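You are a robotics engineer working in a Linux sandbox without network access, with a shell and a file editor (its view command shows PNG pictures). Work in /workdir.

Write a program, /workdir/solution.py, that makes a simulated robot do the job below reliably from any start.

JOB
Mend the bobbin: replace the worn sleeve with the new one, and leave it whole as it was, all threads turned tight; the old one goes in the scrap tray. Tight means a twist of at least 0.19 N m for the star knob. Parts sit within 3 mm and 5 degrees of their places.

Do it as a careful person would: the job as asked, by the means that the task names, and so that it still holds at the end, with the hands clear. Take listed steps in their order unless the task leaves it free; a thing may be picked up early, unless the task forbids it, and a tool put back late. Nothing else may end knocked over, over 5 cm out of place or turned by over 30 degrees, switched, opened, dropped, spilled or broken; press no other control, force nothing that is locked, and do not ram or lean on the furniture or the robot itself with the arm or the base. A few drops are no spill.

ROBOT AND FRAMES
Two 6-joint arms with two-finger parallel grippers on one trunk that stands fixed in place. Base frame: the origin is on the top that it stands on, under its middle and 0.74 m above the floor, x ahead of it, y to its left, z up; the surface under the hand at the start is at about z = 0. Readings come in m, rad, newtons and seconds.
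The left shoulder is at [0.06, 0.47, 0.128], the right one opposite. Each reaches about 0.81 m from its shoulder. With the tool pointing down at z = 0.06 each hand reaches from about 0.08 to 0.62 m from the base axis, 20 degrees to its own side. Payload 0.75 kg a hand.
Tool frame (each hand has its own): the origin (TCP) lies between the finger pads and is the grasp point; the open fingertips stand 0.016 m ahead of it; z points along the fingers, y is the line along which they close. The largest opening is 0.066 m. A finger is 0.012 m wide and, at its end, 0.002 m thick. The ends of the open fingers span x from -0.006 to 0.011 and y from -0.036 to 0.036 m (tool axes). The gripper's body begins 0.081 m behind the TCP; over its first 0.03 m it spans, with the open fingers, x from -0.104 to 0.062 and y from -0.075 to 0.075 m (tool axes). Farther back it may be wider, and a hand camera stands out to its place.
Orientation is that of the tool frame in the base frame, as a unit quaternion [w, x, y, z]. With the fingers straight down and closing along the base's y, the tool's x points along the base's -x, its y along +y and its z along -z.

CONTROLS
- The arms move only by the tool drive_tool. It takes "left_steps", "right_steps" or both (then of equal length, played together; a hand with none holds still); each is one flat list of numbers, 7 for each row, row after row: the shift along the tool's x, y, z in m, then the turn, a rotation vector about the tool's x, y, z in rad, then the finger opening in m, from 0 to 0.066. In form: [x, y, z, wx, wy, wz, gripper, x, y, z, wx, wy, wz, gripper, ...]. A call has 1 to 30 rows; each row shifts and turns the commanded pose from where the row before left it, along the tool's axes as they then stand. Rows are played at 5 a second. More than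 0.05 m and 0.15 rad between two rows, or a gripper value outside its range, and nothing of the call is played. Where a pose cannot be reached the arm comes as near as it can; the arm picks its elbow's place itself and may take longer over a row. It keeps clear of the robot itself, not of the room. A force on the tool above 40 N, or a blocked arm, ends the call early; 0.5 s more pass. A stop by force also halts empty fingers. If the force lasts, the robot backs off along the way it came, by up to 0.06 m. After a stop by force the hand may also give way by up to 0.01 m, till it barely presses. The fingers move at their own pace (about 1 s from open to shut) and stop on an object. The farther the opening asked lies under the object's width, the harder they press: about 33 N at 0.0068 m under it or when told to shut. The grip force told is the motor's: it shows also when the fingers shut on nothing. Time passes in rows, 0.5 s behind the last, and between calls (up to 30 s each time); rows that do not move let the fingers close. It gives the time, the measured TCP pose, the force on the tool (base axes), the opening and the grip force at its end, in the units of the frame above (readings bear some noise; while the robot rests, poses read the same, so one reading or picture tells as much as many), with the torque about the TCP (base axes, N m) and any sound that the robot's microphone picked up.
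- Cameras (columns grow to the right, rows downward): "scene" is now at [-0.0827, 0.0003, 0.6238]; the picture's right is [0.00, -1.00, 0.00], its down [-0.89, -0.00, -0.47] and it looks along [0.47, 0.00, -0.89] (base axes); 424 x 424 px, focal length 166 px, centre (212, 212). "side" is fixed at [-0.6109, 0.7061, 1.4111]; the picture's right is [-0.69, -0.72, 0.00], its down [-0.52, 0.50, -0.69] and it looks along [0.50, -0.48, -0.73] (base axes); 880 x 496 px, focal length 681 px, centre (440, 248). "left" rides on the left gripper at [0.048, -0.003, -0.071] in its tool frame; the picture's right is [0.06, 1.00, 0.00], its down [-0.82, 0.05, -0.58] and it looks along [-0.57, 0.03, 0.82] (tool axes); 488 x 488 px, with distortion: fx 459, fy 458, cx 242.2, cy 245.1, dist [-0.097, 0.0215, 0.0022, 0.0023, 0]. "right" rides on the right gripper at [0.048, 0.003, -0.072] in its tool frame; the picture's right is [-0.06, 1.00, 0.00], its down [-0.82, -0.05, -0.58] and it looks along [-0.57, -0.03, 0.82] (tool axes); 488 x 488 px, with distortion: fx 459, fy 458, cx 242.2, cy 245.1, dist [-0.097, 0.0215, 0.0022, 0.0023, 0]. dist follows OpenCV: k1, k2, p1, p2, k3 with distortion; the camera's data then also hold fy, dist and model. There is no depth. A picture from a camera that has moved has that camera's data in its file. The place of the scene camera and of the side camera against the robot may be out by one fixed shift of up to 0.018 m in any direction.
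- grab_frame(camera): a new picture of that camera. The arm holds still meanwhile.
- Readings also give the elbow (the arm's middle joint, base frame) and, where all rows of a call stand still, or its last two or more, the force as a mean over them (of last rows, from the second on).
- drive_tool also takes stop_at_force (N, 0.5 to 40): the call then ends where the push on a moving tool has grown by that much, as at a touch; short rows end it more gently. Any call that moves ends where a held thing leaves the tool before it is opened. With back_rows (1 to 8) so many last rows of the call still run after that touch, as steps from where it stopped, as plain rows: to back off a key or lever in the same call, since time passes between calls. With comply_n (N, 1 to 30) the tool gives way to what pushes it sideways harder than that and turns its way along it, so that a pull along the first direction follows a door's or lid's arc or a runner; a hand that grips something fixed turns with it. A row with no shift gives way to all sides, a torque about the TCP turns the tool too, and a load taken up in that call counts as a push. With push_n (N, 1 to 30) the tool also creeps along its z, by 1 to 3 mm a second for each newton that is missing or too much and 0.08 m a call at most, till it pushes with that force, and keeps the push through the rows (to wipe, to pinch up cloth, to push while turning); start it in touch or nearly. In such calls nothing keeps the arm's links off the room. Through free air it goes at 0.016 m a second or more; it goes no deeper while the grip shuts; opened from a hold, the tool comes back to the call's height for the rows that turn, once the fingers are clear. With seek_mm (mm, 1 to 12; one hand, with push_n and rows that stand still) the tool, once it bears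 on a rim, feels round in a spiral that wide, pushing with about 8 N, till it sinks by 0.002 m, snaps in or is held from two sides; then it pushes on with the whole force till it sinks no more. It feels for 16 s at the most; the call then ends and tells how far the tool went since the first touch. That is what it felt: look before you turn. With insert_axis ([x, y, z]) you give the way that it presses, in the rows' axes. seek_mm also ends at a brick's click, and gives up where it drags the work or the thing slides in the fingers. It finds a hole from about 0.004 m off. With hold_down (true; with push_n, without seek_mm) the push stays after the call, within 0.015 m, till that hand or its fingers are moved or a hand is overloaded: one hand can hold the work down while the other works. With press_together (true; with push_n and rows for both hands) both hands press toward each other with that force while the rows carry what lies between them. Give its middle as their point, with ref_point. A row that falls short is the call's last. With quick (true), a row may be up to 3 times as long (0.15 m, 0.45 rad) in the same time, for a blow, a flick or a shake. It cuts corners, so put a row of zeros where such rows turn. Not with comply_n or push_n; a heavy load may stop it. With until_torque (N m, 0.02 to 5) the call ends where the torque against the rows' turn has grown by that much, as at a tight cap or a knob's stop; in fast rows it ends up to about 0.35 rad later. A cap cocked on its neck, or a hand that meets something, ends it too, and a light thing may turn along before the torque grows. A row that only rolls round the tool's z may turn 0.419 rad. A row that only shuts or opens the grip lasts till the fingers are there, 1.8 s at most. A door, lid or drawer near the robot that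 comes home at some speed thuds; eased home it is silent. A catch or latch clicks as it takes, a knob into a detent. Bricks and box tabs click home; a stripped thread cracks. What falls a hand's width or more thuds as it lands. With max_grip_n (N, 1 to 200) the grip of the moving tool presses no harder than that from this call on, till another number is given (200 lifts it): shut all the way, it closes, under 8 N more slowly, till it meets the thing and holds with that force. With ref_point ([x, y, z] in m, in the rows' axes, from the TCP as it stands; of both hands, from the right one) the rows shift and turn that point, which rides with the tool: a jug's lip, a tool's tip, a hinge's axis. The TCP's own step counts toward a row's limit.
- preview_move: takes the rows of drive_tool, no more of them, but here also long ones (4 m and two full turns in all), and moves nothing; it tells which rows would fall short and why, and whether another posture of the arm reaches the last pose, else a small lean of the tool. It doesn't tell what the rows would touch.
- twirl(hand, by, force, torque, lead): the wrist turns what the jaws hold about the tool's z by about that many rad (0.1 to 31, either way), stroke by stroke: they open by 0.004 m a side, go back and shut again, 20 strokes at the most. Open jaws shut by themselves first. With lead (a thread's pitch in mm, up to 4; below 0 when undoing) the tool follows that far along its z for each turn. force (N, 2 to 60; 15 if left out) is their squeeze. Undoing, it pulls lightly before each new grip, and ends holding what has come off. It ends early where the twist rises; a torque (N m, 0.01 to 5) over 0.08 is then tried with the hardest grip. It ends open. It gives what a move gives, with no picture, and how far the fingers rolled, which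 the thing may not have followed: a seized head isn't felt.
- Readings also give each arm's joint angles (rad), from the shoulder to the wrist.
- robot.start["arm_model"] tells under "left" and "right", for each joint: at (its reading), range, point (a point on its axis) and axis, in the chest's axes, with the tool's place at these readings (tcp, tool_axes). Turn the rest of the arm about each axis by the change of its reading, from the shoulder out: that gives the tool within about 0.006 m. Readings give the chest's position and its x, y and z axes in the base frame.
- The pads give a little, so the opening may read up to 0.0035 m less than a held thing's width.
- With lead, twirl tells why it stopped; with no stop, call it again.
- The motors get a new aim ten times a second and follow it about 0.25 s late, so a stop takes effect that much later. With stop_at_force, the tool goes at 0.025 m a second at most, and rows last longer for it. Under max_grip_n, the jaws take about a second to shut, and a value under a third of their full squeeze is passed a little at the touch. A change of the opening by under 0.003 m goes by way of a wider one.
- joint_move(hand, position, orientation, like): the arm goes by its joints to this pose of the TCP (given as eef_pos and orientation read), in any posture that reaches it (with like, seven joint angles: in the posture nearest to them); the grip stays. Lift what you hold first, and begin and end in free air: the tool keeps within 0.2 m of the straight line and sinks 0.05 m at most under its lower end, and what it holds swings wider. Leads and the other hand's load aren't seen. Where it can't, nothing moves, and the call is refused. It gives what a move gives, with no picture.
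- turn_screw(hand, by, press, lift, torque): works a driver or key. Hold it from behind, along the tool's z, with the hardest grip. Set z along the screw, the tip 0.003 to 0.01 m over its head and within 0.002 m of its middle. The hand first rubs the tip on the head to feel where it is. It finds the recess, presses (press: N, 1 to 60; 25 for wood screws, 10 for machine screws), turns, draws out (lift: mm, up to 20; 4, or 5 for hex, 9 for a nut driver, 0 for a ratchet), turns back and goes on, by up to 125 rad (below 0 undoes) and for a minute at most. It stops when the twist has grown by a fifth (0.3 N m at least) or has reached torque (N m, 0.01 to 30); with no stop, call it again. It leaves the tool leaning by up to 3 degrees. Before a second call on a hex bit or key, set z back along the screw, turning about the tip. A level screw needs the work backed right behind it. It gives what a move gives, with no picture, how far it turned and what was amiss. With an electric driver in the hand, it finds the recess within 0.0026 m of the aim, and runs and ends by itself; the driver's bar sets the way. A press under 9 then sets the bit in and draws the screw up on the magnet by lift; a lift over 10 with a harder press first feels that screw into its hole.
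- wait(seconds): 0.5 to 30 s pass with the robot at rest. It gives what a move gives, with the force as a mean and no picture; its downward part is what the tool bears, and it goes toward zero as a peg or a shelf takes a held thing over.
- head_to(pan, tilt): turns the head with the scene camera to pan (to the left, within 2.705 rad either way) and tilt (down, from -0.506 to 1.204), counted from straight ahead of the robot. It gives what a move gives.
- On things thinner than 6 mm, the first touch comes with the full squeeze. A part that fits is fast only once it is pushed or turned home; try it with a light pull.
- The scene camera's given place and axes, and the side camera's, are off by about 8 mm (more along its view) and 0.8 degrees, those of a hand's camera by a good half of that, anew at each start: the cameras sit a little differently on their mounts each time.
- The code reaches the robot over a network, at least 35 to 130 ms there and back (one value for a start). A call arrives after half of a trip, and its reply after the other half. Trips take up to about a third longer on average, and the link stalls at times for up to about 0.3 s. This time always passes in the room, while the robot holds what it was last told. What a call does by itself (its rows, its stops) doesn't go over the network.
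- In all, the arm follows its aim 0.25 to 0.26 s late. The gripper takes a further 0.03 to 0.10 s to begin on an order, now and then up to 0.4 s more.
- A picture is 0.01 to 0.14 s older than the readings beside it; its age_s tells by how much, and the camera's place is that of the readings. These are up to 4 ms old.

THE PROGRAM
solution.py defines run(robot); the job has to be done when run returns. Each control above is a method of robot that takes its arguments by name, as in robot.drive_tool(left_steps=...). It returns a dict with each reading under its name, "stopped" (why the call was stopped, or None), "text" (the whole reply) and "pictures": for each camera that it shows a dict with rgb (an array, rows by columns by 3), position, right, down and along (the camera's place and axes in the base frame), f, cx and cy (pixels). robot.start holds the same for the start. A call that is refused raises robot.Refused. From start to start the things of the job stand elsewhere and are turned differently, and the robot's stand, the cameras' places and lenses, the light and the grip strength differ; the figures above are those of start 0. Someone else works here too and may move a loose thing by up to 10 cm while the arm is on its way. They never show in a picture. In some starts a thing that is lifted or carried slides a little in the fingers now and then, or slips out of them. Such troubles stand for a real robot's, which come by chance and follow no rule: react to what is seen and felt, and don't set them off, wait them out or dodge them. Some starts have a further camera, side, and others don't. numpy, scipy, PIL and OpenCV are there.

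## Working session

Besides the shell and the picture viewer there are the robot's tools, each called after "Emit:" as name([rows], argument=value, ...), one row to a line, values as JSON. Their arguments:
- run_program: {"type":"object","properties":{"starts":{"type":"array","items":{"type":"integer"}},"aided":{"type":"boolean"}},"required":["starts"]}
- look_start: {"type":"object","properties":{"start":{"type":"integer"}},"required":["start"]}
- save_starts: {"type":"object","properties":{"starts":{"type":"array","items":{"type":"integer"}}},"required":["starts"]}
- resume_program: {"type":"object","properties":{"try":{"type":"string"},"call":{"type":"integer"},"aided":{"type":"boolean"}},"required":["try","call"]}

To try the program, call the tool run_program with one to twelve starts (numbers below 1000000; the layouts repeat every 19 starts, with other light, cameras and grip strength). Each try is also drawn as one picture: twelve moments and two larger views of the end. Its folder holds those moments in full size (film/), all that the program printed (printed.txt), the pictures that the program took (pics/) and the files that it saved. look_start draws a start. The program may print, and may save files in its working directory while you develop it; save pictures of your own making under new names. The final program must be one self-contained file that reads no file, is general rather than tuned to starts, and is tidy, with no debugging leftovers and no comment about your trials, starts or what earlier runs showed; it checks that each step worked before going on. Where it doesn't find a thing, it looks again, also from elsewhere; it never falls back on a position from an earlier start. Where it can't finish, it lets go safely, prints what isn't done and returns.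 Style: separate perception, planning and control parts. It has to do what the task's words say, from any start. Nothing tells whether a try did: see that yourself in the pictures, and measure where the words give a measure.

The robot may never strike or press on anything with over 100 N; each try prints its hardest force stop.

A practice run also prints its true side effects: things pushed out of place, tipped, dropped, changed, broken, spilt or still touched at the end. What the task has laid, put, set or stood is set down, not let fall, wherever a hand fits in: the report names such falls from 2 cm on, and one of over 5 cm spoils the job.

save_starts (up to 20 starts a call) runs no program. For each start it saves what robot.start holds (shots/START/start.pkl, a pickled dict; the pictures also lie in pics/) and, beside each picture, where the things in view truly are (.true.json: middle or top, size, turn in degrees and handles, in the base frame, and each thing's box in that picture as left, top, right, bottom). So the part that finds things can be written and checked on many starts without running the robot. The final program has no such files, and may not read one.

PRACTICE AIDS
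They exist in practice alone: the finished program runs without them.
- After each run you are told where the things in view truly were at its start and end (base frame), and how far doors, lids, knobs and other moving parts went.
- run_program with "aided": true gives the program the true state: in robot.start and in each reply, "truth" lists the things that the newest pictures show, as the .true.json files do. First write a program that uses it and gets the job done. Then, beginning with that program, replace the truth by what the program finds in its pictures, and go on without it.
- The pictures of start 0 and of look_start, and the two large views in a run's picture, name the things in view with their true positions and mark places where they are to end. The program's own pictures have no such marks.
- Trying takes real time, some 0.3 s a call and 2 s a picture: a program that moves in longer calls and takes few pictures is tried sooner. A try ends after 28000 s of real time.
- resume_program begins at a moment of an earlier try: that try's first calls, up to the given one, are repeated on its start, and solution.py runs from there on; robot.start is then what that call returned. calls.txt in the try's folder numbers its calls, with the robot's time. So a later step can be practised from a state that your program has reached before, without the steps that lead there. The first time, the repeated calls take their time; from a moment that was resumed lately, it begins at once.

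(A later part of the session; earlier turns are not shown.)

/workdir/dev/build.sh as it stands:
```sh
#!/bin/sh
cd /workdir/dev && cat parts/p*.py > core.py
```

```bash
cd /workdir; cat dev/parts/p0_base.py; cat dev/hook.py dev/fault.py dev/wrap.py dev/edit.py dev/sh.sh; cat solution.py | head -50
```

```text
"""Mends the sanding bobbin: knob off, worn sleeve into the tray, new sleeve on, knob tight.

Perception fits the parts' outlines to the pictures and keeps one Kalman estimate of the parts
and of the arms' own errors. Planning picks postures and ways that keep clear of the room.
Control drives the soft joints. The job ties them together and checks every step.
"""
from collections import Counter
from contextlib import suppress
from functools import partial
from itertools import product
from types import SimpleNamespace

import cv2
import numpy as np
from scipy.spatial.transform import Rotation

HANDS = ('left', 'right')
UP = np.array([0.0, 0.0, 1.0])
WIDE_OPEN = 0.066

# Sizes in metres. Each thing's frame lies in the middle of its underside, z up.
PLATE = (0.0504, 0.0655, 0.014)
COLLAR_R, COLLAR_TOP = 0.029, 0.030
DRUM_R, CHAMFER_FOOT, CHAMFER_R, DRUM_TOP = 0.025, 0.116, 0.0228, 0.119
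STUD_R, STUD_TIP_R, STUD_TOP = 0.0049, 0.004, 0.133
PITCH, THREAD_START = 0.0015, 0.128
SLEEVE_R, BORE_R, SLEEVE_H = 0.0276, 0.0256, 0.088
FLANGE_R, FLANGE_H, HOLE_R = 0.0271, 0.0037, 0.006
STAR_R, STAR_LOBE, STAR_FOOT, STAR_EDGE, KNOB_H = 0.0201, 0.0019, 0.0205, 0.0298, 0.0329
TRAY, TRAY_FLOOR = (0.060, 0.075, 0.035), 0.004
CLEATS = (0.073, 0.088, 0.015)
LEAFLET_HALF, LEAFLET_DEPTH, LEAFLET_LEAN, LEAFLET_H = 0.21, 0.193, 0.125, 0.265

# Rounded boxes (half x, half y, corner radius, height) that cover each thing. The tray is hollow.
BULK = {'stand': ((*CLEATS[:2], 0, CLEATS[2]), (0, 0, COLLAR_R, STUD_TOP)), 'tray': ((*TRAY[:2], 0, TRAY[2]),),
        'worn': ((0, 0, SLEEVE_R, SLEEVE_H),), 'new': ((0, 0, SLEEVE_R, SLEEVE_H),),
        'knob': ((0, 0, FLANGE_R, KNOB_H),)}
TITLE = {'stand': 'bobbin stand', 'tray': 'scrap tray', 'knob': 'star knob', 'worn': 'worn sleeve',
         'new': 'new sleeve'}
SMALL_PARTS = ('knob', 'worn', 'new')
MIDDLE = {'stand': 0.0, 'tray': 0.0, 'knob': KNOB_H / 2, 'worn': SLEEVE_H / 2, 'new': SLEEVE_H / 2}


class Trouble(Exception):
    """A step did not work out."""


# =================================================================================================
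# Geometry
# =================================================================================================

def frame(turn=np.eye(3), place=(0, 0, 0)):
    pose = np.eye(4)
    pose[:3, :3], pose[:3, 3] = turn, place
    return pose


def shift(x=0.0, y=0.0, z=0.0):
    return frame(place=(x, y, z))


def rot(vector):
    return cv2.Rodrigues(np.asarray(vector, float))[0]


def rotvec(matrix):
    return Rotation.from_matrix(matrix).as_rotvec()


def spin(angle):
    return frame(rot(UP * angle))


def tip(degrees):
    return frame(rot([0, np.radians(degrees), 0]))


def twist(six):
    return frame(rot(six[3:]), six[:3])


def inv(pose):
    return frame(pose[:3, :3].T, -pose[:3, :3].T @ pose[:3, 3])


def apply(pose, points):
    return points @ pose[:3, :3].T + pose[:3, 3]


def adjoint(pose):
    turn = pose[:3, :3]
    return np.block([[turn, np.cross(pose[:3, 3], turn.T).T], [np.zeros((3, 3)), turn]])


def unit(vectors):
    return vectors / np.maximum(np.linalg.norm(vectors, axis=-1, keepdims=True), 1e-12)


def circle(count):
    angle = np.arange(count) * 2 * np.pi / count
    return np.stack([np.cos(angle), np.sin(angle), 0 * angle], 1)


def lean(pose):
    """The angle between a frame's z axis and its parent's."""
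    return np.arccos(np.clip(pose[2, 2], -1, 1))


def lying(pose):
    return lean(pose) > 0.7


def heading(pose):
    return np.arctan2(pose[1, 0], pose[0, 0])


def headed(pose, angle):
    """The pose turned about its own z axis so that its x axis heads this way in the room."""
    return pose @ spin(angle - heading(pose))


def wrap(angle):
    return (angle + np.pi) % (2 * np.pi) - np.pi


def axes_frame(columns, place):
    u, _, vt = np.linalg.svd(np.array(columns, float).T)
    return frame(u @ vt, place)


class Chain:
    """The kinematics of one arm."""

    def __init__(self, start, hand):
        model = start['arm_model'][hand]
        chest = axes_frame(start['chest axes'], start['chest position'])
        self.moving = [i for i, (low, high) in enumerate(model['range']) if high > low]
        self.start = np.array(model['at'])[self.moving]
        self.low, self.high = np.array(model['range'])[self.moving].T
        self.points = apply(chest, np.array(model['point'])[self.moving])
        self.axes = unit(np.array(model['axis'])[self.moving] @ chest[:3, :3].T)
        self.start_tool = chest @ axes_frame(model['tool_axes'], model['tcp'])
        self.shoulder = self.points[1]

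    def links(self, joints):
        """The tool's pose, and a point and the direction of each joint's axis."""
        pose, points, axes = np.eye(4), [], []
        for point, axis, angle in zip(self.points, self.axes, joints - self.start):
            points.append(apply(pose, point))
            axes.append(pose[:3, :3] @ axis)
            turn = rot(axis * angle)
            pose = pose @ frame(turn, point - turn @ point)
        return pose @ self.start_tool, np.array(points), np.array(axes)

    def tool(self, joints):
        return self.links(joints)[0]

    def solve(self, goal, seed):
        """The joint angles near the seed that put the tool at the goal, or None."""
        joints = np.array(seed, float)
        for _ in range(30):
            pose, points, axes = self.links(joints)
            miss = np.r_[goal[:3, 3] - pose[:3, 3], rotvec(goal[:3, :3] @ pose[:3, :3].T)]
            if np.abs(miss).max() < 3e-5:
                return joints
            rates = np.vstack([np.cross(axes, pose[:3, 3] - points).T, axes.T])
            step = np.linalg.solve(rates.T @ rates + 1e-5 * np.eye(6), rates.T @ miss)
            joints = joints + step * min(1, 0.5 / np.abs(step).max())
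        return None

    def margin(self, joints):
        """How far a posture is from the joints' ends and from a stretched elbow or wrist."""
        _, points, _ = self.links(joints)
        upper, fore = unit(points[2] - points[1]), unit(points[4] - points[2])
        bend = np.arccos(np.clip(upper @ fore, -1, 1))
        return min((joints - self.low).min(), (self.high - joints).min(), bend - 0.3,
                   joints[4] - 0.15)


"""Development wrapper: logs calls, draws fits, compares with the truth, saves checkpoints."""
import sys, os, pickle, time, builtins, traceback
sys.path.insert(0,'/workdir/dev')
import numpy as np, cv2
import core
from core import *
np.set_printoptions(precision=4,suppress=True,linewidth=200)
NAME={'stand':'bobbin stand','worn':'worn sleeve','new':'new sleeve','knob':'star knob','tray':'scrap tray'}
MID={'stand':0.0665,'worn':0.044,'new':0.044,'knob':0.016,'tray':0.0175}
S=type('S',(),{})(); S.n=0; S.f=None; S.truth={}; S.job=None; S.k=0; S.t=0; S.last=None
def log(*a): builtins.print(*a,file=S.f,flush=True)
class Proxy:
    def __init__(s,robot): s.r=robot; s.start=robot.start; s.Refused=robot.Refused
    def __getattr__(s,name):
        fn=getattr(s.r,name)
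        def call(**kw):
            out=fn(**kw); S.n+=1; S.t=out.get('time_s',S.t)
            for t in out.get('truth') or []:
                if 'centre' in t: S.truth[t['name']]=t
            if name=='drive_tool':
                h='left' if 'left_steps' in kw else 'right'; rows=np.array(kw[h+'_steps']).reshape(-1,7)
                opt={k:v for k,v in kw.items() if not k.endswith('_steps')}
                log(f'[{S.n}] t={S.t} {h} rows {len(rows)} sum {(rows[:,:3].sum(0)*1e3).round(1)} roll {rows[:,5].sum():.2f} g {rows[-1,6]} {opt or ""} -> {out[h+"_eef_pos"]} j7 {out[h+"_joint angles"][6]} F {out[h+"_force"]} T {out[h+"_ft_torque"]} op {out[h+"_opening"]} {out[h+"_grasp_force"]}', out['stopped'] or '')
            elif name!='grab_frame': log(f'[{S.n}] {name} {kw}')
            if name!='grab_frame':
                for l in out['text'].split('\n'):
                    if l and not l.startswith(('time_s','left','right','chest','head','truth')): log('      >>',l[:400])
            return out
        return call
def overlay(view,fit,text,scale=1.5):
    im=cv2.resize(np.clip(view.raw,0,255).astype(np.uint8)[:,:,::-1],None,fx=scale,fy=scale,interpolation=cv2.INTER_CUBIC).copy()
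    if fit is not None:
        for p,w in zip(fit.samples.pixel,fit.weight):
            cv2.circle(im,tuple(int(v) for v in np.round(((p+.5)*scale-.5)*8)),10 if view.camera!='scene' else 4,(0,255,0) if w>.3 else (0,0,255),-1,cv2.LINE_AA,3)
    cv2.putText(im,text,(3,int(im.shape[0]-8)),0,.7,(0,255,255),2)
    return im
def report(b,names):
    for n in names:
        if n in NAME and n in b.local:
            T=b.pose(n); c=apply(T,UP*MID[n]); t=S.truth.get(NAME[n]); par=b.parent[n]; L=b.local[n]
            sd=np.sqrt(np.diag(b.cov[b.block[n],b.block[n]]))
            log(f'      {n}: {c} tilt {np.degrees(lean(T)):.2f} yaw {np.degrees(heading(T)):.0f}',f'| in {par}: {(L[:3,3]*1e3).round(1)} ax {L[:3,2].round(3)}' if par else '', f'| true {t["centre"]} tilt {t["tilt"]} yaw {t["yaw"]}' if t else '')
def slim(view):
    import copy
    v=copy.copy(view); v.neutral=np.median((view.raw/np.maximum(view.rgb,1e-3)).reshape(-1,3),0); v.raw=cv2.imencode('.png',np.clip(view.raw+.5,0,255).astype(np.uint8))[1]; v.rgb=None; v.hidden=None; v.slopes=None; v.edge_maps=None
    return v
def unslim(f):
    b,v,names,slack=pickle.load(open(f,'rb')); v.raw=cv2.imdecode(v.raw,1).astype(np.float32); v.balance(v.neutral); v.hidden=np.zeros(v.raw.shape[:2],np.uint8)
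    return b,v,names,slack
_match=Belief.match; _observe=Belief.observe
def match(self,view,names,slack=Belief.SLACK):
    t0=time.time(); pre=pickle.dumps((self,slim(view),names,slack)) if KEEP else None
    fit=_match(self,view,names,slack); S.k+=1; S.last=fit
    txt=f'{S.n} {"+".join(names)} '+(f'{fit.support:.2f}' if fit else 'none')
    os.makedirs('fit',exist_ok=True); stem=f'fit/{S.n:03d}_{S.k:03d}_{"+".join(names)}'
    cv2.imwrite(stem+'.jpg',overlay(view,fit,txt))
    if KEEP: open(stem+'.pkl','wb').write(pre)
    if fit:
        x=fit.evidence[2].reshape(-1,6)
        log(f'   fit {view.camera} {txt} n={len(fit.weight)} each',[round(float(fit.weight[fit.samples.owner==i].mean()),2) if (fit.samples.owner==i).any() else None for i in range(len(names))],f'|u| {np.linalg.norm(fit.u):.1f}',' '.join(f'{(r[:3]*1e3).round(1)}{np.degrees(r[3:]).round(1)}' for r in x),f'{time.time()-t0:.2f}s')
    else: log('   fit',view.camera,txt)
    return fit
def observe(self,view,*names,**kw):
    ok=_observe(self,view,*names,**kw); report(self,names)
    if not ok: log('      NOT SEEN')
    return ok
KEEP=True
Belief.match=match; Belief.observe=observe
_play=Arm.play
def play(self,rows,**o):
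    before=self.belief.joints[self.hand].copy(); r=_play(self,rows,**o); j=self.belief.joints[self.hand]
    log('      lead',((self.command-j)*1e3).round(1).tolist(),'moved',((j-before)*1e3).round(1).tolist(),'sense',self.sense.astype(int).tolist(),'bias',(self.bias*1e3).round().tolist())
    return r
Arm.play=play
def rel(job,name):
    T=job.belief.pose(name,'stand'); t=S.truth.get(NAME[name]); s=S.truth.get(NAME['stand'])
    log(f'      REL {name} bottom {(T[:3,3]*1e3).round(1)} tilt {np.degrees(T[:2,2]).round(1)}', f'| true mid {(np.array(t["centre"])-np.r_[s["centre"][:2],MID[name]])*1e3} tilt {t["tilt"]}' if t and s else '')
def put_robot(job,r):
    job.robot=r; job.scout.robot=r; job.failures=(Trouble,r.Refused,np.linalg.LinAlgError) if r else None
    for a in job.arms.values(): a.robot=r
def save(tag):
    job=S.job; robot=job.robot
    put_robot(job,None); pickle.dump((job,S.n,S.truth),open(f'ck_{tag}.pkl','wb')); put_robot(job,robot); log(f'=== checkpoint {tag} at call {S.n} t={S.t}')
def begin(robot,resume=None):
    S.f=open('log.txt','w'); S.n=0; S.k=0; S.truth={}; S.step=0; robot=Proxy(robot)
    if resume:
        job,S.n,S.truth=pickle.load(open(resume,'rb')); put_robot(job,robot)
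    else:
        pickle.dump(robot.start,open('start_copy.pkl','wb'))
        for t in robot.start.get('truth') or []:
            if 'centre' in t: S.truth[t['name']]=t
        job=Job(robot)
    S.job=job
    return job
def _print(*a):
    builtins.print(f'[call {S.n} t={S.t}]',*a); log('!!!',*a)
core.print=_print
_undone=Job.undone
def undone(self):
    out=[]
    for title,step in _undone(self):
        def go(title=title,step=step):
            S.step+=1; tag=f'{S.step:02d}_{title.replace(" ","_")}'; save(tag); t0=time.process_time()
            builtins.print(f'  step {tag} call {S.n} t={S.t}')
            try: step()
            except Trouble: log(traceback.format_exc()); raise
            finally: log(f'=== end {tag} cpu {time.process_time()-t0:.1f}')
        out.append((title,go))
    return out
Job.undone=undone
def traced(cls,name,fmt=None):
    fn=getattr(cls,name)
    def w(self,*a,**k):
        t0=time.process_time()
        txt=' '.join(x.hand if isinstance(x,Arm) else str(x[:3,3].round(3)) if isinstance(x,np.ndarray) and x.shape==(4,4) else str(x) if isinstance(x,(str,int,float,tuple)) else '' for x in a)
        log(f'--> {name} {txt}')
        r=fn(self,*a,**k)
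        if isinstance(r,(bool,float,np.floating,np.bool_)): log(f'<-- {name} = {r}')
        return r
    setattr(cls,name,w)
for n in 'study_bobbin glance spot identify inspect fell_back find'.split(): traced(Scout,n)
for n in 'take draw_off carry stand_up touch_down set_down set_aside fetch enter lower leave_on_bobbin'.split(): traced(Handler,n)
for n in 'reach grip release tighten'.split(): traced(Turner,n)
for n in 'travel park'.split(): traced(Arm,n)
traced(Job,'recover')
_watch=Handler.watch
def watch(self,arm):
    _watch(self,arm)
    if S.truth: rel(S.job,arm.load())
Handler.watch=watch
def finish(job):
    job.mend(); job.leave(); errors(job); _print('END',job.report())
def errors(job):
    b=job.belief
    for h in HANDS:
        d=inv(b.given_mount[h])@b.local[h+' eye']; sd=np.sqrt(np.diag(b.cov))
        log('   ',h,'joint err deg',np.degrees(b.error[h]).round(2),'mount',(d[:3,3]*1e3).round(1),np.degrees(rotvec(d[:3,:3])).round(2),'sd',(sd[b.block[h+' eye']][:3]*1e3).round(1),'cam in tool',b.local[h+' eye'][:3,3],'bias',(job.arms[h].bias*1e3).round())
"""Development only: makes a load fall, or the belief wrong, to try the recovery."""
from hook import *
import hook
def drop(name,nth=1,part=0.5,tilt=0,axis=(0,1,0),height=None,at=None):
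    _travel=Arm.travel; count=[0]
    def travel(self,goal):
        if self.load()==name:
            count[0]+=1
            if count[0]==nth:
                path=self.planner.route(self.hand,self.planner.posture(self.hand,goal))
                self.follow(path[:max(1,int(len(path)*part))])
                if tilt or height is not None or at is not None:
                    T=self.belief.pose(name); mid=apply(T,UP*MIDDLE[name])
                    new=mid.copy()
                    if height is not None: new[2]=height
                    if at is not None: new[:2]=at
                    G=shift(*new)@frame(rot(np.radians(tilt)*unit(np.array(axis,float))))@shift(*-mid)@self.pose()
                    self.slide(G)
                log('#### DROP',name,self.belief.pose(name)[:3,3])
                self.fingers(WIDE_OPEN); self.fingers(0,7)
                raise Trouble('forced drop')
        return _travel(self,goal)
    Arm.travel=travel
def misplace(job,name,dx,dy):
    job.belief.local[name]=shift(dx,dy)@job.belief.local[name]
import sys; sys.path.insert(0,'/workdir/dev')
from hook import *
def run(robot):
    finish(begin(robot))
def sub(p,a,b):
    p='/workdir/dev/parts/'+[f for f in __import__('os').listdir('/workdir/dev/parts') if f.startswith(p)][0]
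    s=open(p).read(); assert s.count(a)==1,(p,s.count(a),a); open(p,'w').write(s.replace(a,b))
def between(p,a,z,b):
    p='/workdir/dev/parts/'+[f for f in __import__('os').listdir('/workdir/dev/parts') if f.startswith(p)][0]
    s=open(p).read(); assert s.count(a)==1,(p,s.count(a),a); i=s.index(a); j=s.index(z,i+1) if z else len(s); open(p,'w').write(s[:i]+b+s[j:])
#!/bin/sh
# usage: sh.sh run firstcall lastcall
awk -v a=$2 -v z=$3 '/^\[[0-9]+\]/{n=substr($1,2,length($1)-2)+0} /^   fit /{n=$3+0} n>=a && n<=z' /workdir/runs/$1/log.txt | grep -v -E "lead \[|^  File|^    [a-z~^]|^Traceback|^ +[~^]+$|^$|--> park" | sed -E 's/ [0-9.]+s$//; s/ +/ /g' | cut -c1-${4:-230}
import sys,glob; sys.path.insert(0,'/workdir/dev')
from fault import *
def run(robot):
    job=begin(robot,'/workdir/runs/031_start34/ck_04_find_the_star_knob.pkl')
    b,v,names,slack=unslim(sorted(glob.glob('/workdir/runs/031_start34/fit/016*pkl'))[0])
    job.scout.first_survey=Survey(v,b.pose('scene eye'),Planner(b).robot_balls(HANDS))
    finish(job)
```

```bash
cd /workdir; cat dev/parts/p1_vision.py
```

```text
# =================================================================================================
# Perception: pictures, outlines and the fit between them
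# =================================================================================================

# The kinds of edge, named after the colour inside, and how red, green and blue change outwards.
BLUE, DARK, RED, TAN, YELLOW, LIGHT, ANY, UNSEEN = 0, 1, 2, 3, 4, 5, 6, -1
CONTRAST = np.array([[1, 0, -1], [0.5, 0.5, 0.5], [-1.4, 1, 0.4], [-1.6, 0.2, 1.4], [-0.5, -0.5, 1],
                     [-0.5, -0.5, -0.5], [0, 0, 0]], np.float32)
DIRECTIONS = circle(12)[:, :2].astype(np.float32)

# One finger in the tool frame: the corners of its tip and the edges that run back from them.
FINGER_TIP = np.array([[-0.0007, 0, 0.016], [0.0092, 0, 0.016], [0.0092, 0.002, 0.016]])
FINGER_EDGE = np.array([[-0.361, 0.1, -1], [0.2, 0.434, -1]])


def edge_answer(change, kind):
    """How well changes of colour suit these kinds of edge."""
    return (change * CONTRAST[kind]).sum(-1) + (kind == ANY) * 0.7 * np.linalg.norm(change, axis=-1)


def edge_strength(answer, colour, half):
    """An answer as a share of a clear edge; half is the contrast that counts half."""
    contrast = (answer.clip(0) / (colour.mean(-1) + 0.25)) ** 2
    return contrast / (contrast + half ** 2)


class View:
    """A picture, freed of lens distortion and colour cast."""

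    def __init__(self, picture, camera):
        self.camera = camera
        self.focal = np.array([picture['f'], picture.get('fy', picture['f'])], float)
        self.centre = np.array([picture['cx'], picture['cy']], float)
        self.given = axes_frame([picture[k] for k in ('right', 'down', 'along')], picture['position'])
        self.raw = np.asarray(picture['rgb']).astype(np.float32)
        self.size = np.array(self.raw.shape[1::-1])
        if 'dist' in picture:
            lens = np.eye(3)
            lens[[0, 1], [0, 1]], lens[:2, 2] = self.focal, self.centre
            maps = cv2.initUndistortRectifyMap(lens, np.array(picture['dist'], float), None, lens,
                                               tuple(self.size.tolist()), cv2.CV_32FC1)
            self.raw = cv2.remap(self.raw, *maps, cv2.INTER_CUBIC, borderMode=cv2.BORDER_REPLICATE)
        light = self.raw.mean(2)
        self.balance(np.median(self.raw[light >= np.percentile(light, 55)], 0))
        self.hidden = np.zeros(light.shape, np.uint8)

    def balance(self, neutral):
        self.rgb = cv2.GaussianBlur(self.raw / np.maximum(neutral, 1).astype(np.float32), (0, 0), 0.7)
        self.slopes, self.edge_maps = [np.gradient(self.rgb, axis=axis) for axis in (1, 0)], {}

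    def edge_map(self, kind, direction):
        """The strength of the edges of one kind that face one of the DIRECTIONS."""
        if (kind, direction) not in self.edge_maps:
            x, y = DIRECTIONS[direction]
            across, along = x * self.slopes[0] + y * self.slopes[1], x * self.slopes[1] - y * self.slopes[0]
            answer = edge_answer(across, kind) - abs(edge_answer(along, kind))
            self.edge_maps[kind, direction] = edge_strength(answer, self.rgb, 0.035).astype(np.float32)
        return self.edge_maps[kind, direction] * (self.hidden == 0)

    def project(self, points):
        return points[..., :2] / np.maximum(points[..., 2:], 1e-3) * self.focal + self.centre

    def sample(self, image, pixels):
        """The image's values at the pixels, and zero outside it."""
        whole = np.round(pixels).astype(int)
        inside = ((whole >= 2) & (whole < self.size - 2)).all(-1)
        whole = np.clip(whole, 0, self.size - 1)
        return (image[whole[..., 1], whole[..., 0]].T * inside.T).T

    def usable(self, pixels):
        return self.sample(self.hidden == 0, pixels)

    def hide_fingers(self, tool, opening):
        """Masks the camera's own fingers; tool is the tool's pose in the camera's frame."""
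        self.hidden[:] = 0
        for side in (-1, 1):
            tip = (FINGER_TIP + [0, opening / 2, 0]) * [1, side, 1]
            back = tip[::2] + FINGER_EDGE * [1, side, 1] * [[0.095], [0.065]]
            corners = self.project(apply(tool, np.vstack([tip, back[::-1]])))
            cv2.fillPoly(self.hidden, [np.round(corners).astype(np.int32)], 1)
        self.hidden = cv2.dilate(self.hidden, np.ones((11, 11), np.uint8))


class Outline:
    """Samples of the edges of one thing as seen from an eye, and the tubes that it fills."""

    def __init__(self, eye):
        self.eye, self.edges, self.tubes = eye, [], []

    def add(self, points, along, outward, kind):
        self.edges.append((points, np.broadcast_to(along, points.shape),
                           np.broadcast_to(outward, points.shape), np.broadcast_to(kind, len(points))))

    def corner(self, points, along, face_a, face_b, kind, crease=UNSEEN):
        """An edge between two faces: a contour where one of them shows, a crease where both do."""
        shown = sum(((self.eye - points) * face).sum(1) > 0 for face in (face_a, face_b))
        self.add(points, along, face_a + face_b, np.array([UNSEEN, kind, crease])[shown])

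    def ring(self, radius, z, up, kind, crease=UNSEEN, count=48, inner=False):
        ray = circle(count)
        self.corner(ray * radius + UP * z, np.cross(UP, ray), -ray if inner else ray, UP * up, kind, crease)

    def sides(self, radius, low, high, kind, count):
        distance = np.hypot(*self.eye[:2])
        heights = low + (high - low) * (np.arange(count) + 0.5) / count
        for side in (-1, 1):
            angle = np.arctan2(self.eye[1], self.eye[0]) + side * np.arccos(min(1, radius / distance))
            ray = np.array([np.cos(angle), np.sin(angle), 0])
            self.add(ray * radius + heights[:, None] * UP, UP, ray,
                     kind if distance > 1.1 * radius else UNSEEN)

    def rectangle(self, half_x, half_y, z, up, kind, count):
        for outward in circle(4):
            along = np.cross(UP, outward)
            spread = np.linspace(-0.92, 0.92, count)[:, None]
            self.corner((outward + along * spread) * [half_x, half_y, 0] + UP * z, along, outward,
                        UP * up, kind)

    def tube(self, radius, low, high, bore=0.0, middle=(0, 0)):
        self.tubes.append((radius - 3e-4, bore + 3e-4 if bore else 0, low, high, np.r_[middle, 0]))

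    def hides(self, points):
        """Which of the points lie behind this thing."""
        hit = np.zeros(len(points), bool)
        way = points - self.eye
        rise = np.where(abs(way[:, 2]) < 1e-9, 1e-9, way[:, 2])
        for radius, bore, low, high, middle in self.tubes:
            eye = self.eye - middle
            ends = np.sort([(low - eye[2]) / rise, (high - eye[2]) / rise], 0).clip(0, 1)
            closest = (-(way[:, :2] @ eye[:2]) / np.maximum((way[:, :2] ** 2).sum(1), 1e-12)).clip(*ends)
            off = np.linalg.norm(eye[:2] + np.vstack([closest, ends])[..., None] * way[:, :2], axis=2)
            hit |= (ends[0] < ends[1]) & (off[0] < radius) & (off[1:].max(0) > bore)
        return hit


def draw_stand(shape):
    shape.rectangle(*PLATE, 1, BLUE, 26)
    shape.ring(COLLAR_R, COLLAR_TOP - 0.0014, 1, ANY, ANY, 40)
    shape.sides(DRUM_R, COLLAR_TOP, CHAMFER_FOOT, DARK, 22)
    ray = circle(40)
    bevel = unit(ray * (DRUM_TOP - CHAMFER_FOOT) + UP * (DRUM_R - CHAMFER_R))
    shape.corner(ray * DRUM_R + UP * CHAMFER_FOOT, np.cross(UP, ray), ray, bevel, DARK)
    shape.corner(ray * CHAMFER_R + UP * DRUM_TOP, np.cross(UP, ray), bevel, UP, DARK)
    shape.sides(STUD_R, DRUM_TOP, STUD_TOP - 0.002, ANY, 6)
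    shape.ring(STUD_TIP_R, STUD_TOP, 1, LIGHT, ANY, 32)
    shape.tube(COLLAR_R, COLLAR_TOP - 0.005, COLLAR_TOP - 0.002)
    shape.tube(DRUM_R, COLLAR_TOP, CHAMFER_FOOT)
    shape.tube(CHAMFER_R, CHAMFER_FOOT, DRUM_TOP)
    shape.tube(STUD_TIP_R, DRUM_TOP, STUD_TOP - 1e-4)


def draw_sleeve(shape, kind):
    shape.sides(SLEEVE_R, 0, SLEEVE_H, kind, 22)
    for z, up in ((0, -1), (SLEEVE_H, 1)):
        shape.ring(SLEEVE_R, z, up, ANY if up > 0 else kind, ANY if kind == RED else UNSEEN)
        shape.ring(BORE_R, z, up, ANY, LIGHT, inner=True)
    shape.tube(SLEEVE_R, 2e-4, SLEEVE_H - 2e-4, BORE_R)


def draw_knob(shape):
    shape.ring(FLANGE_R, FLANGE_H, 1, ANY, LIGHT, 60)
    if shape.eye[2] < 0.005:
        shape.ring(FLANGE_R, 0, -1, ANY, ANY, 60)
    if shape.eye[2] < -0.5 * np.hypot(*shape.eye[:2]):
        shape.ring(HOLE_R, 0, -1, LIGHT, LIGHT, 20, inner=True)
    ray = circle(72)
    angle = np.arctan2(ray[:, 1:2], ray[:, :1])
    radius = STAR_R + STAR_LOBE * np.cos(6 * angle)
    along = unit(np.cross(UP, ray) * radius - ray * 6 * STAR_LOBE * np.sin(6 * angle))
    outward = np.cross(along, UP)
    bevel = unit(outward + UP)
    shape.corner(ray * radius + UP * STAR_FOOT, along, outward, -UP, ANY)
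    from_side = np.hypot(*shape.eye[:2]) > 2 * (shape.eye[2] - STAR_FOOT)
    shape.corner(ray * radius + UP * STAR_EDGE, along, outward, bevel, DARK, UNSEEN if from_side else DARK)
    facing = ((shape.eye - ray * radius) * outward).sum(1) > 0
    for index in np.flatnonzero(facing != np.roll(facing, 1)) if from_side else ():
        heights = np.linspace(STAR_FOOT + 0.002, STAR_EDGE, 6)[:, None]
        shape.add(ray[index] * radius[index] + UP * heights, UP, outward[index], DARK)
    shape.corner(ray * radius * 0.85 + UP * KNOB_H, along, bevel, UP, DARK)
    shape.tube(FLANGE_R, 1e-4, FLANGE_H - 1e-4)
    shape.tube(STAR_R - STAR_LOBE, STAR_FOOT, STAR_EDGE)
    for lobe in circle(6):
        shape.tube(0.0063, STAR_FOOT, STAR_EDGE, middle=lobe[:2] * (STAR_R + STAR_LOBE - 0.0063))


def draw_tray(shape):
    shape.rectangle(*TRAY, 1, YELLOW, 26)
    shape.rectangle(*TRAY[:2], 0, -1, YELLOW, 26)


def draw_fingers(shape, opening):
    for side in (-1, 1):
        near, far, rear = (FINGER_TIP + [0, opening / 2, 0]) * [1, side, 1]
        inner, outer = FINGER_EDGE * [1, side, 1]
        for first, span, outward, count in ((near, inner * 0.045, (-1, -side, 0), 24),
                                            (far, near - far, (0, -side, 1), 12),
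                                            (rear, outer * 0.018, (1, 0.2 * side, 0.3), 16)):
            part = (np.arange(count)[:, None] + 0.7) / (count + 0.4)
            shape.add(first + part * span, unit(span), np.array(outward, float), DARK)


DRAWINGS = {'stand': draw_stand, 'knob': draw_knob, 'tray': draw_tray,
            'worn': lambda shape: draw_sleeve(shape, TAN), 'new': lambda shape: draw_sleeve(shape, RED)}


class Matcher:
    """Fits the outlines of some things to the edges in a view.

    things maps a name to its pose in the camera's frame and its drawing. Those in names are
    fitted, each by a small twist in its own frame; the others only hide what is behind them.
    The twists are basis @ u, where u has a unit normal prior.
    """

    def __init__(self, view, things, names, basis):
        self.view, self.things, self.names, self.basis = view, things, names, basis

    def predict(self, u):
        """The visible samples: local point, pixel, outward normal, kind, owner, and pixels moved per unit of u."""
        twists = dict(zip(self.names, (self.basis @ u).reshape(-1, 6)))
        shapes = {}
        for name, (pose, draw) in self.things.items():
            pose = pose @ twist(twists[name]) if name in twists else pose
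            shapes[name] = pose, Outline(inv(pose)[:3, 3])
            draw(shapes[name][1])
        parts = []
        for index, name in enumerate(self.names):
            pose, shape = shapes[name]
            local, along, outward, kind = (np.concatenate(column) for column in zip(*shape.edges))
            points, probes = apply(pose, local), apply(pose, local + outward * 2e-4)
            pixel = self.view.project(points)
            normal = unit(self.view.project(apply(pose, local + along * 1e-4)) - pixel)[:, ::-1] * [1, -1]
            normal *= np.where(((self.view.project(probes) - pixel) * normal).sum(1) < 0, -1, 1)[:, None]
            seen = (kind != UNSEEN) & (points[:, 2] > 0.02) & self.view.usable(pixel)
            for other_pose, other in shapes.values():
                seen[seen] = ~other.hides(apply(inv(other_pose), probes[seen]))
            local, points, normal = local[seen], points[seen], normal[seen]
            slope = normal * self.view.focal / points[:, 2:]
            slope = np.c_[slope, -(slope * points[:, :2]).sum(1) / points[:, 2]] @ pose[:3, :3]
            rates = np.c_[slope, np.cross(local, slope)] @ self.basis[6 * index:6 * index + 6]
            parts.append((local, pixel[seen], normal, kind[seen], np.full(seen.sum(), index), rates))
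        return self.gather(parts)

    @staticmethod
    def gather(parts):
        fields = (np.concatenate(column) for column in zip(*parts))
        return SimpleNamespace(**dict(zip(('local', 'pixel', 'normal', 'kind', 'owner', 'rates'), fields)))

    def edges_across(self, samples, reach):
        """Along each sample's normal: the place and strength of the best edges of its kind."""
        steps = np.arange(-reach - 2, reach + 3)
        line = (samples.pixel[:, None] + samples.normal[:, None] * steps[:, None]).astype(np.float32)
        aside = (samples.normal[:, None, ::-1] * [1, -1]).astype(np.float32)
        colour = sum(cv2.remap(self.view.rgb, line + aside * k, None, cv2.INTER_LINEAR,
                               borderMode=cv2.BORDER_REPLICATE) for k in (-1, 0, 1)) / 3
        answer = edge_answer((colour[:, 2:] - colour[:, :-2]) / 2, samples.kind[:, None])
        before, here, after = answer[:, :-2], answer[:, 1:-1], answer[:, 2:]
        peak = (here > before) & (here >= after) & (here > 0.008) & self.view.usable(line[:, 2:-2])
        place = steps[2:-2] + peak * 0.5 * (before - after) / np.minimum(before - 2 * here + after, -1e-9)
        strength = peak * edge_strength(here, colour[:, 2:-2], 0.035)
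        best = np.argsort(-strength, 1)[:, :6]
        return np.take_along_axis(place, best, 1), np.take_along_axis(strength, best, 1)

    def climb(self, samples, reach, widths, prior_offset, steps):
        """Moves each trial step to the nearest best fit, under ever narrower kernels."""
        place, strength = self.edges_across(samples, reach)
        rates, grid = samples.rates, np.arange(-2 * reach, 2 * reach + 1) / 2
        rows, size = np.arange(len(rates)), rates.shape[1]
        products = (rates[:, :, None] * rates[:, None]).reshape(len(rates), -1)
        for width in widths:
            pull = strength[:, None] * np.exp(-0.5 * ((grid[:, None] - place[:, None]) / width) ** 2)
            score, target = pull.max(2), np.take_along_axis(place, pull.argmax(2), 1)
            variance = (3 * width) ** 2
            for _ in range(4):
                cell = np.round((steps @ rates.T + reach) * 2).astype(int)
                inside = (cell >= 0) & (cell < len(grid))
                cell = cell.clip(0, len(grid) - 1)
                weight = score[rows, cell] * inside
                information = (weight @ products).reshape(-1, size, size) / variance + np.eye(size)
                drive = (weight * target[rows, cell]) @ rates / variance - prior_offset
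                steps = np.linalg.solve(information, drive[..., None])[..., 0]
        merit = (weight - 0.3).sum(1) - ((prior_offset + steps) ** 2).sum(1)
        best = merit.argmax()
        return SimpleNamespace(u=prior_offset + steps[best], weight=weight[best], merit=merit[best],
                               information=information[best], samples=samples)

    def refine(self, u):
        """Climbs to the best fit near u."""
        random = np.random.default_rng(0)
        for reach, widths, trials in ((12, (2.5, 1.5, 1), 60), (5, (1,), 0), (5, (0.8,), 0)):
            samples = self.predict(u)
            if len(samples.pixel) < 25:
                return None
            stiffness = samples.rates.T @ samples.rates / len(samples.rates) / (reach / 5) ** 2
            scatter = np.linalg.cholesky(np.linalg.inv(stiffness + np.eye(len(u))))
            steps = np.vstack([0 * u, random.normal(size=(trials, len(u))) @ scatter.T])
            fit = self.climb(samples, reach, widths, u, steps)
            u = fit.u
        fit.support = fit.weight.mean()
        return fit

    def pixels_at(self, samples, draws):
        """Where the samples lie in the picture under each of many values of u."""
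        twists = (draws @ self.basis.T).reshape(len(draws), -1, 6)
        points = np.zeros((len(draws), len(samples.local), 3))
        for index, name in enumerate(self.names):
            own, turns = samples.owner == index, Rotation.from_rotvec(twists[:, index, 3:]).as_matrix()
            moved = samples.local[own] @ turns.transpose(0, 2, 1) + twists[:, index, None, :3]
            points[:, own] = apply(self.things[name][0], moved)
        return self.view.project(points)

    def breed(self, samples, draws, width, random):
        """Evolves draws of u on maps of the edges that are blurred to a width. Gives the best first."""
        facing = (samples.normal @ DIRECTIONS.T).argmax(1)
        keys, layer = np.unique(np.c_[samples.kind, facing], axis=0, return_inverse=True)
        cell = int(width / 1.5) + 1
        maps = [cv2.dilate(self.view.edge_map(*key), np.ones((2 * cell - 1,) * 2)) for key in keys.tolist()]
        maps = [cv2.GaussianBlur(image[::cell, ::cell], (0, 0), 0.7 * width / cell) for image in maps]
        maps = np.pad(maps, [(0, 0), (1, 1), (1, 1)])

        def cost(draws):
            cells = (self.pixels_at(samples, draws) / cell + 1.5).clip(0, maps.shape[-1] - 1).astype(int)
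            return 0.5 * (draws ** 2).sum(1) - maps[layer.ravel(), cells[..., 1], cells[..., 0]].sum(1)

        costs = cost(draws)
        draws, costs = draws[np.argsort(costs)[:200]], np.sort(costs)[:200]
        for _ in range(12):
            apart = random.permutation(draws) - random.permutation(draws)
            offspring = draws + apart * random.uniform(0, 1, (len(draws), 1)) ** 2
            offered = cost(offspring)
            draws, costs = np.where((offered < costs)[:, None], offspring, draws), np.minimum(offered, costs)
        return draws[np.argsort(costs)]

    def search(self, spread):
        """A few unlike values of u that are worth refining, where the prior spreads over many pixels."""
        random, size = np.random.default_rng(0), self.basis.shape[1]
        probes = random.normal(size=(3, size))
        samples = self.gather([vars(self.predict(u)).values() for u in (np.zeros(size), *probes, *-probes)])
        samples = self.gather([[field[::len(field) // 160 + 1] for field in vars(samples).values()]])
        draws = 1.3 * random.normal(size=(3000, size))
        for width in np.geomspace(np.clip(spread / 5, 1.5, 12), 1, 3):
            draws = self.breed(samples, draws, width, random)
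        starts, pixels = [], self.pixels_at(samples, draws)
        while len(draws) and len(starts) < 4:
            starts.append(draws[0])
            unlike = abs(((pixels - pixels[0]) * samples.normal).sum(2)).mean(1) > 1.5
            draws, pixels = draws[unlike], pixels[unlike]
        return starts

    def fit(self):
        start = np.zeros(self.basis.shape[1])
        rates = self.predict(start).rates
        if len(rates) < 25:
            return None
        spread = np.percentile(np.linalg.norm(rates, axis=1), 80)
        starts = [start] + (self.search(spread) if spread > 3 else [])
        return max(filter(None, map(self.refine, starts)), key=lambda fit: fit.merit, default=None)
```

```bash
cd /workdir; cat dev/parts/p2_belief.py dev/parts/p3_survey.py
```

```text
# =================================================================================================
# Perception: what is believed about the arms and the things
# =================================================================================================

def doubt(across, along, tilt, turn):
    """The covariance of a pose from deviations in metres and degrees, about its z axis and across."""
    return np.diag([across, across, along, *np.radians([tilt, tilt, turn])]) ** 2


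def level_doubt(name, pose, *deviations):
    """A doubt about a thing's middle in the room's axes, as a covariance in the thing's own frame."""
    change = adjoint(inv(pose) @ shift(*apply(pose, UP * MIDDLE[name])))
    return change @ doubt(*deviations) @ change.T


class Belief:
    """A Kalman estimate of each arm's joint errors and of the pose of every camera and thing.

    Cameras and things hang from a parent: the room (None), a hand or another thing.
    """

    NAMES = HANDS + ('left eye', 'right eye', 'scene eye') + tuple(DRAWINGS)
    JOINT_ERROR = np.radians([1.2, 1.2, 1.5, 2.5, 2.5, 2.5])
    JOINT_DRIFT = np.radians([0.08, 0.08, 0.1, 0.15, 0.15, 0.2])
    SLACK = doubt(2e-4, 2e-4, 0.1, 0.2)
    GRIP_PLAY = np.diag([0.0015, 0.0004, 0.002, *np.radians([1, 3, 1])]) ** 2

    def __init__(self, start):
        self.block = {name: np.s_[6 * i:6 * i + 6] for i, name in enumerate(self.NAMES)}
        self.cov = np.zeros((6 * len(self.NAMES),) * 2)
        self.chain = {hand: Chain(start, hand) for hand in HANDS}
        self.joints = {hand: self.chain[hand].start for hand in HANDS}
        self.error = {hand: np.zeros(6) for hand in HANDS}
        self.opening = {hand: start[hand + '_opening'] for hand in HANDS}
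        self.parent, self.local, self.given_mount, self.last_seen = {}, {}, {}, {}
        self.place('scene eye', View(start['pictures']['scene'], 'scene').given, doubt(0.012, 0.015, 0.8, 0.8))
        for hand in HANDS:
            self.loosen(hand, np.diag(self.JOINT_ERROR ** 2))
            self.given_mount[hand] = inv(self.pose(hand)) @ View(start['pictures'][hand], hand).given
            self.place(hand + ' eye', self.given_mount[hand], doubt(0.003, 0.005, 0.4, 0.4), hand)

    def pose(self, name, within=None):
        if within is not None:
            return inv(self.pose(within)) @ self.pose(name)
        if name is None:
            return np.eye(4)
        if name in HANDS:
            return self.chain[name].tool(self.joints[name] + self.error[name])
        return self.pose(self.parent[name]) @ self.local[name]

    def motion(self, name):
        """How a frame moves in the room for each component of the estimate's error."""
        rates = np.zeros((6, len(self.cov)))
        if name in HANDS:
            _, points, axes = self.chain[name].links(self.joints[name] + self.error[name])
            rates[:, self.block[name]] = np.vstack([np.cross(points, axes).T, axes.T])
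        elif name is not None:
            rates = self.motion(self.parent[name])
            rates[:, self.block[name]] = adjoint(self.pose(name))
        return rates

    def sway(self, name, within):
        """The same as seen from another frame, as a twist in the frame's own axes."""
        return adjoint(inv(self.pose(name))) @ (self.motion(name) - self.motion(within))

    def loosen(self, name, cov):
        self.cov[self.block[name], self.block[name]] += cov

    def grip_play(self, name):
        """The doubt about a held thing, which may slide between the pads or swing about them."""
        change = adjoint(inv(self.local[name]))
        return change @ self.GRIP_PLAY @ change.T

    def place(self, name, pose, cov, parent=None):
        """Forgets all about a thing and starts again from a guess."""
        self.parent[name], self.local[name] = parent, pose
        self.cov[self.block[name]] = self.cov[:, self.block[name]] = 0
        self.loosen(name, cov)

    def attach(self, name, parent, cov):
        """From now on the thing moves with the parent."""
        change = np.eye(len(self.cov))
        change[self.block[name]] = self.sway(name, parent)
        self.local[name], self.parent[name] = self.pose(name, parent), parent
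        self.cov = change @ self.cov @ change.T
        self.loosen(name, cov)

    def forget(self, name, note=True):
        """Gives a thing up as lost, and all that hangs from it, noting where it was."""
        for child in self.children(name):
            self.forget(child, note)
        if note:
            self.last_seen[name] = self.pose(name)[:3, 3]
        del self.parent[name], self.local[name]

    def children(self, parent):
        return [name for name in self.things() if self.parent[name] == parent]

    def things(self):
        return [name for name in DRAWINGS if name in self.local]

    def read_tool(self, hand, pose, seed=None):
        """Takes in where the motors say that the tool is."""
        seed = self.joints[hand] if seed is None else seed
        joints = self.chain[hand].solve(pose, seed)
        joints = seed if joints is None else joints
        moved = np.abs(joints - self.joints[hand])
        share = np.r_[[moved[:5].max()] * 5, moved.max()].clip(0, 0.5) / 0.5
        self.loosen(hand, np.diag(self.JOINT_DRIFT ** 2 * share))
        self.joints[hand] = joints

    def correct(self, rates, expected, change, left):
        """Updates from a quantity whose covariance fell from expected to left as it moved by change."""
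        gain = self.cov @ rates.T @ np.linalg.inv(expected)
        self.cov = self.cov - gain @ (expected - left) @ gain.T
        self.cov = (self.cov + self.cov.T) / 2
        step = gain @ change
        for hand in HANDS:
            self.error[hand] = self.error[hand] + step[self.block[hand]]
        for name in self.local:
            self.local[name] = self.local[name] @ twist(step[self.block[name]])

    def require(self, name, within, misfit, deviations):
        """Takes in that misfit(the thing's pose in the other frame) is about zero."""
        pose = self.pose(name, within)
        slope = np.array([misfit(pose @ twist(step)) - misfit(pose) for step in 1e-5 * np.eye(6)]).T / 1e-5
        rates = slope @ self.sway(name, within)
        expected = rates @ self.cov @ rates.T + np.diag(np.square(deviations))
        self.correct(rates, expected, -misfit(pose), 0 * expected)

    def match(self, view, names, slack=SLACK):
        """Fits the named things in the view; slack is the error of the drawing itself."""
        eye = view.camera + ' eye'
        things = {name: (self.pose(name, eye), DRAWINGS[name]) for name in self.things()}
        if view.camera in names:
            opening = self.opening[view.camera]
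            things = {view.camera: (self.pose(view.camera, eye), lambda shape: draw_fingers(shape, opening))}
        elif view.camera in HANDS:
            view.hide_fingers(self.pose(view.camera, eye), self.opening[view.camera])
        rates = np.vstack([self.sway(name, eye) for name in names])
        expected = rates @ self.cov @ rates.T + np.kron(np.eye(len(names)), slack)
        basis = np.linalg.cholesky(expected)
        fit = Matcher(view, things, names, basis).fit()
        if fit:
            fit.twists = basis @ fit.u
            fit.evidence = rates, expected, fit.twists, basis @ np.linalg.inv(fit.information) @ basis.T
        return fit

    def observe(self, view, *names, jump=None, least=0.35, slack=SLACK):
        """Corrects the estimate from the view. Tells whether the things were there to be seen.

        jump is the covariance of a sudden move that the first of them may have made.
        """
        fit, before = self.match(view, names, slack), self.cov.copy()
        if jump is not None:
            self.loosen(names[0], jump)
            moved = self.match(view, names, slack)
            if moved and moved.support >= least and (not fit or moved.merit > 1.03 * fit.merit + 2):
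                fit = moved
            else:
                self.cov = before
        if fit is None or fit.support < least:
            return False
        self.correct(*fit.evidence)
        return True


# =================================================================================================
# Perception: finding things on the table
# =================================================================================================

def tipped(name, degrees):
    """The pose of a small part that leans this far and touches the ground, its middle over the origin."""
    angle, (_, _, radius, height) = np.radians(degrees), BULK[name][0]
    lowest = max(radius * np.sin(angle), -height * np.cos(angle))
    return shift(x=-MIDDLE[name] * np.sin(angle), z=lowest) @ tip(degrees)


def resting_poses(name):
    """The ways in which a loose thing may rest."""
    if name == 'knob':
        return [np.eye(4), tipped(name, 180)] + [spin(angle) @ tipped(name, 105) for angle in np.arange(0, 6, 0.52)]
    return [np.eye(4)] + [spin(angle) @ tipped(name, 90) for angle in np.arange(0, 3, 0.35) if name in SMALL_PARTS]


class Survey:
    """The table as one camera sees it, with colours taken against the table's own.

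    known holds balls (x, y, z, radius) round what is already accounted for.
    """

    def __init__(self, view, eye, known=np.zeros((0, 4))):
        self.view, self.eye = view, eye
        self.open = self.uncovered(known)
        grid = np.stack(np.meshgrid(np.arange(0, 0.5, 0.01), np.arange(-0.45, 0.45, 0.01), [0]), -1)
        pixels = self.pixels(grid.reshape(-1, 3))
        colours = view.sample(view.raw, pixels[view.sample(self.open, pixels)])
        if len(colours) > 50:
            view.balance(np.median(colours[colours.mean(1) >= np.percentile(colours.mean(1), 40)], 0))
        red, green, blue = np.log(np.maximum(view.rgb, 0.03)).transpose(2, 0, 1)
        self.light, self.blueness, self.redness = (red + green + blue) / 3, blue - red, red - green
        self.red = (self.redness > 0.35) & (self.blueness < -0.25)
        self.brown = (self.blueness < -0.13) & (self.redness > -0.27 * self.blueness) & ~self.red
        self.grey = ((self.light < -0.75) & (self.redness < 0.2)) | (self.blueness > 0.12)

    def uncovered(self, balls):
        covered, focal = self.view.hidden.copy(), self.view.focal[0]
        for centre, radius in zip(apply(inv(self.eye), balls[:, :3]), balls[:, 3]):
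            if centre[2] > radius + 0.02:
                size = int(focal * radius * np.linalg.norm(centre) / centre[2] ** 2) + 1
                cv2.circle(covered, np.round(self.view.project(centre)).astype(int).tolist(), size, 1, -1)
        return covered == 0

    def pixels(self, points):
        return self.view.project(apply(inv(self.eye), points))

    def places(self, pixels, height):
        """Where the rays through the pixels meet a level plane."""
        rays = np.c_[(pixels - self.view.centre) / self.view.focal, np.ones(len(pixels))] @ self.eye[:3, :3].T
        return self.eye[:3, 3] + rays * (height - self.eye[2, 3]) / np.minimum(rays[:, 2:], -1e-3)

    def patches(self, mask, height):
        """The places of the mask's connected patches within the arms' reach, the largest first."""
        joined = cv2.morphologyEx(mask.astype(np.uint8), cv2.MORPH_CLOSE, np.ones((3, 3), np.uint8))
        count, labels, stats, _ = cv2.connectedComponentsWithStats(joined)
        smallest = 1.6e-4 * (self.view.focal[0] / (self.eye[2, 3] - height)) ** 2
        found = []
        for label in 1 + np.argsort(-stats[1:, cv2.CC_STAT_AREA]):
            if stats[label, cv2.CC_STAT_AREA] >= smallest:
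                places = self.places(np.argwhere(labels == label)[:, ::-1], height)
                x, y, _ = places.mean(0)
                if -0.04 < x < 0.75 and -0.75 < y < 0.56:
                    found.append(places)
        return found

    def rectangles(self, mask, size):
        """Poses for a flat rectangle of this size, its long side along y."""
        for places in self.patches(mask, size[2]):
            middle, (first, second), angle = cv2.minAreaRect(places[:, :2].astype(np.float32))
            if 0.5 < max(first, second) / size[1] / 2 < 1.5 and min(first, second) > 0.6 * size[0]:
                yield shift(*middle) @ spin(wrap(2 * np.radians(angle + 90 * (first > second))) / 2)

    def guesses(self, name):
        """Rough poses, on the table, of the patches that have the thing's colour."""
        if name == 'stand':
            return list(self.rectangles(self.blueness > 0.3, PLATE))
        if name == 'tray':
            return list(self.rectangles((self.blueness < -0.35) & (self.redness < 0.2), (*TRAY[:2], 0.025)))
        return self.spots({'new': self.red, 'worn': self.brown & self.open, 'knob': self.grey & self.open}[name])

    def spots(self, mask):
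        """Rough poses of the patches that are no larger than a small part."""
        return [shift(*places.mean(0)[:2]) for places in self.patches(mask, 0.035)
                if np.ptp(places, axis=0).max() < 0.16]

    def changes(self, earlier, known):
        """Where the same camera now sees something else than in an earlier survey."""
        change = abs(np.log((self.view.rgb + 0.15) / (earlier.view.rgb + 0.15))).max(2)
        return self.spots((change > 0.25) & self.uncovered(known))

    def shows(self, name, pose):
        """Whether a small part's colour is where it should be. Both sleeves are brown inside."""
        mask = {'new': self.red | self.brown, 'worn': self.brown, 'knob': self.grey}[name]
        girth = circle(12) * (STAR_R / 2 if name == 'knob' else BORE_R)
        pixels = self.pixels(apply(pose, np.vstack([girth + UP * MIDDLE[name] * part for part in (0.6, 1.4)])))
        return self.view.sample(mask, pixels).sum() > 0.6 * self.view.usable(pixels).sum()

    def on_leaflet(self, pose, leaflet):
        """Whether what seems to stand at the pose is only drawn on the leaflet."""
        if leaflet is None:
            return False
        eye, spot = apply(inv(leaflet), np.array([self.eye[:3, 3], pose[:3, 3] + 0.03 * UP]))
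        before, behind = (point @ [LEAFLET_H, 0, -LEAFLET_LEAN] for point in (eye, spot))
        crossing = eye + (spot - eye) * before / (before - behind)
        return behind > -0.003 and abs(crossing[1]) < LEAFLET_HALF

    def leaflet(self):
        """The pose of the middle of the leaflet's front foot, x pointing backwards, or None."""
        paper = (abs(self.blueness - 0.13) < 0.055) & (abs(self.redness + 0.045) < 0.035) & (self.light > -0.1)
        table = (abs(self.blueness) < 0.06) & (abs(self.redness) < 0.05)
        wall = (abs(self.blueness - 0.2) < 0.06) & (abs(self.redness + 0.12) < 0.03)
        evidence = paper - ((table | wall) & (self.light > -0.7)).astype(np.float32)
        evidence = cv2.GaussianBlur(evidence, (0, 0), 1.0)
        patches = self.patches(paper, 0.08)
        if not patches or len(patches[0]) < 200:
            return None
        side, slope = np.array([0, LEAFLET_HALF, 0]), np.array([LEAFLET_LEAN, 0, LEAFLET_H])
        back = np.array([LEAFLET_DEPTH, 0, 0])
        across, part = np.linspace(-0.95, 0.95, 15)[:, None], np.linspace(0.1, 0.9, 7)[:, None]
        inside = np.vstack([across * side + rise * slope for rise in (0.04, 0.3, 0.6, 0.95)]
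                           + [part * way + 0.95 * end for way in (slope, back) for end in (side, -side)])
        outside = np.vstack([across * side - 0.06 * back, part * back + 1.06 * side,
                             part * slope - 1.06 * side])
        best = np.r_[np.median(patches[0], 0)[:2], 0.0]
        for span in (0.24, 0.06, 0.02):
            steps, top = np.linspace(-span, span, 21), (-np.inf, best)
            places = best[:2] + np.stack(np.meshgrid(steps, steps), -1).reshape(-1, 2)
            for angle in best[2] + 3 * steps:
                score = 0
                for points, sign in ((inside, 1), (outside, -1)):
                    pixels = self.pixels(apply(spin(angle), points) + np.c_[places, 0 * places[:, 0]][:, None])
                    score = score + sign * self.view.sample(evidence, pixels).sum(1)
                if score.max() > top[0]:
                    top = score.max(), np.r_[places[score.argmax()], angle]
            best = top[1]
        return shift(*best[:2]) @ spin(best[2])
```

```bash
cd /workdir; dev/build.sh; awk 'length>120{print FILENAME": "FNR": "length}' dev/core.py
cat > dev/unused.py <<'E'
import ast,re,sys
s=open('/workdir/dev/core.py').read(); t=ast.parse(s)
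names=[]
for n in ast.walk(t):
    if isinstance(n,(ast.FunctionDef,ast.ClassDef)): names.append(n.name)
    if isinstance(n,ast.Import): names+= [(a.asname or a.name) for a in n.names]
    if isinstance(n,ast.ImportFrom): names+= [a.name for a in n.names]
    if isinstance(n,ast.Assign):
        for tg in n.targets:
            for x in ast.walk(tg):
                if isinstance(x,ast.Name): names.append(x.id)
                if isinstance(x,ast.Attribute): names.append(x.attr)
    if isinstance(n,ast.arg): names.append(n.arg)
for n in sorted(set(names)):
    if len(re.findall(r'\b'+n+r'\b',s))<2: print('unused',n)
# unused locals / args
for f in ast.walk(t):
    if isinstance(f,ast.FunctionDef):
        st={x.id for x in ast.walk(f) if isinstance(x,ast.Name) and isinstance(x.ctx,ast.Store)}|{a.arg for a in f.args.args}
        ld={x.id for x in ast.walk(f) if isinstance(x,ast.Name) and isinstance(x.ctx,ast.Load)}
        u=st-ld-{'_','self'}
        if u: print(f.name,u)
E
python3 dev/unused.py; ls runs/032_start34 | head -40
```

```text
patches {'count'}
calls.txt
ck_01_survey_the_table.pkl
ck_02_unscrew_the_star_knob.pkl
ck_03_put_the_star_knob_aside.pkl
ck_04_scrap_the_worn_sleeve.pkl
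ck_05_fit_the_new_sleeve.pkl
ck_06_find_the_new_sleeve.pkl
ck_07_fit_the_new_sleeve.pkl
ck_08_find_the_new_sleeve.pkl
ck_09_stand_the_new_sleeve_up.pkl
ck_10_find_the_new_sleeve.pkl
ck_11_fit_the_new_sleeve.pkl
ck_12_put_the_star_knob_back.pkl
ck_13_tighten_the_star_knob.pkl
film
film.png
fit
log.txt
pics
printed.txt
solution.py
start_copy.pkl
```

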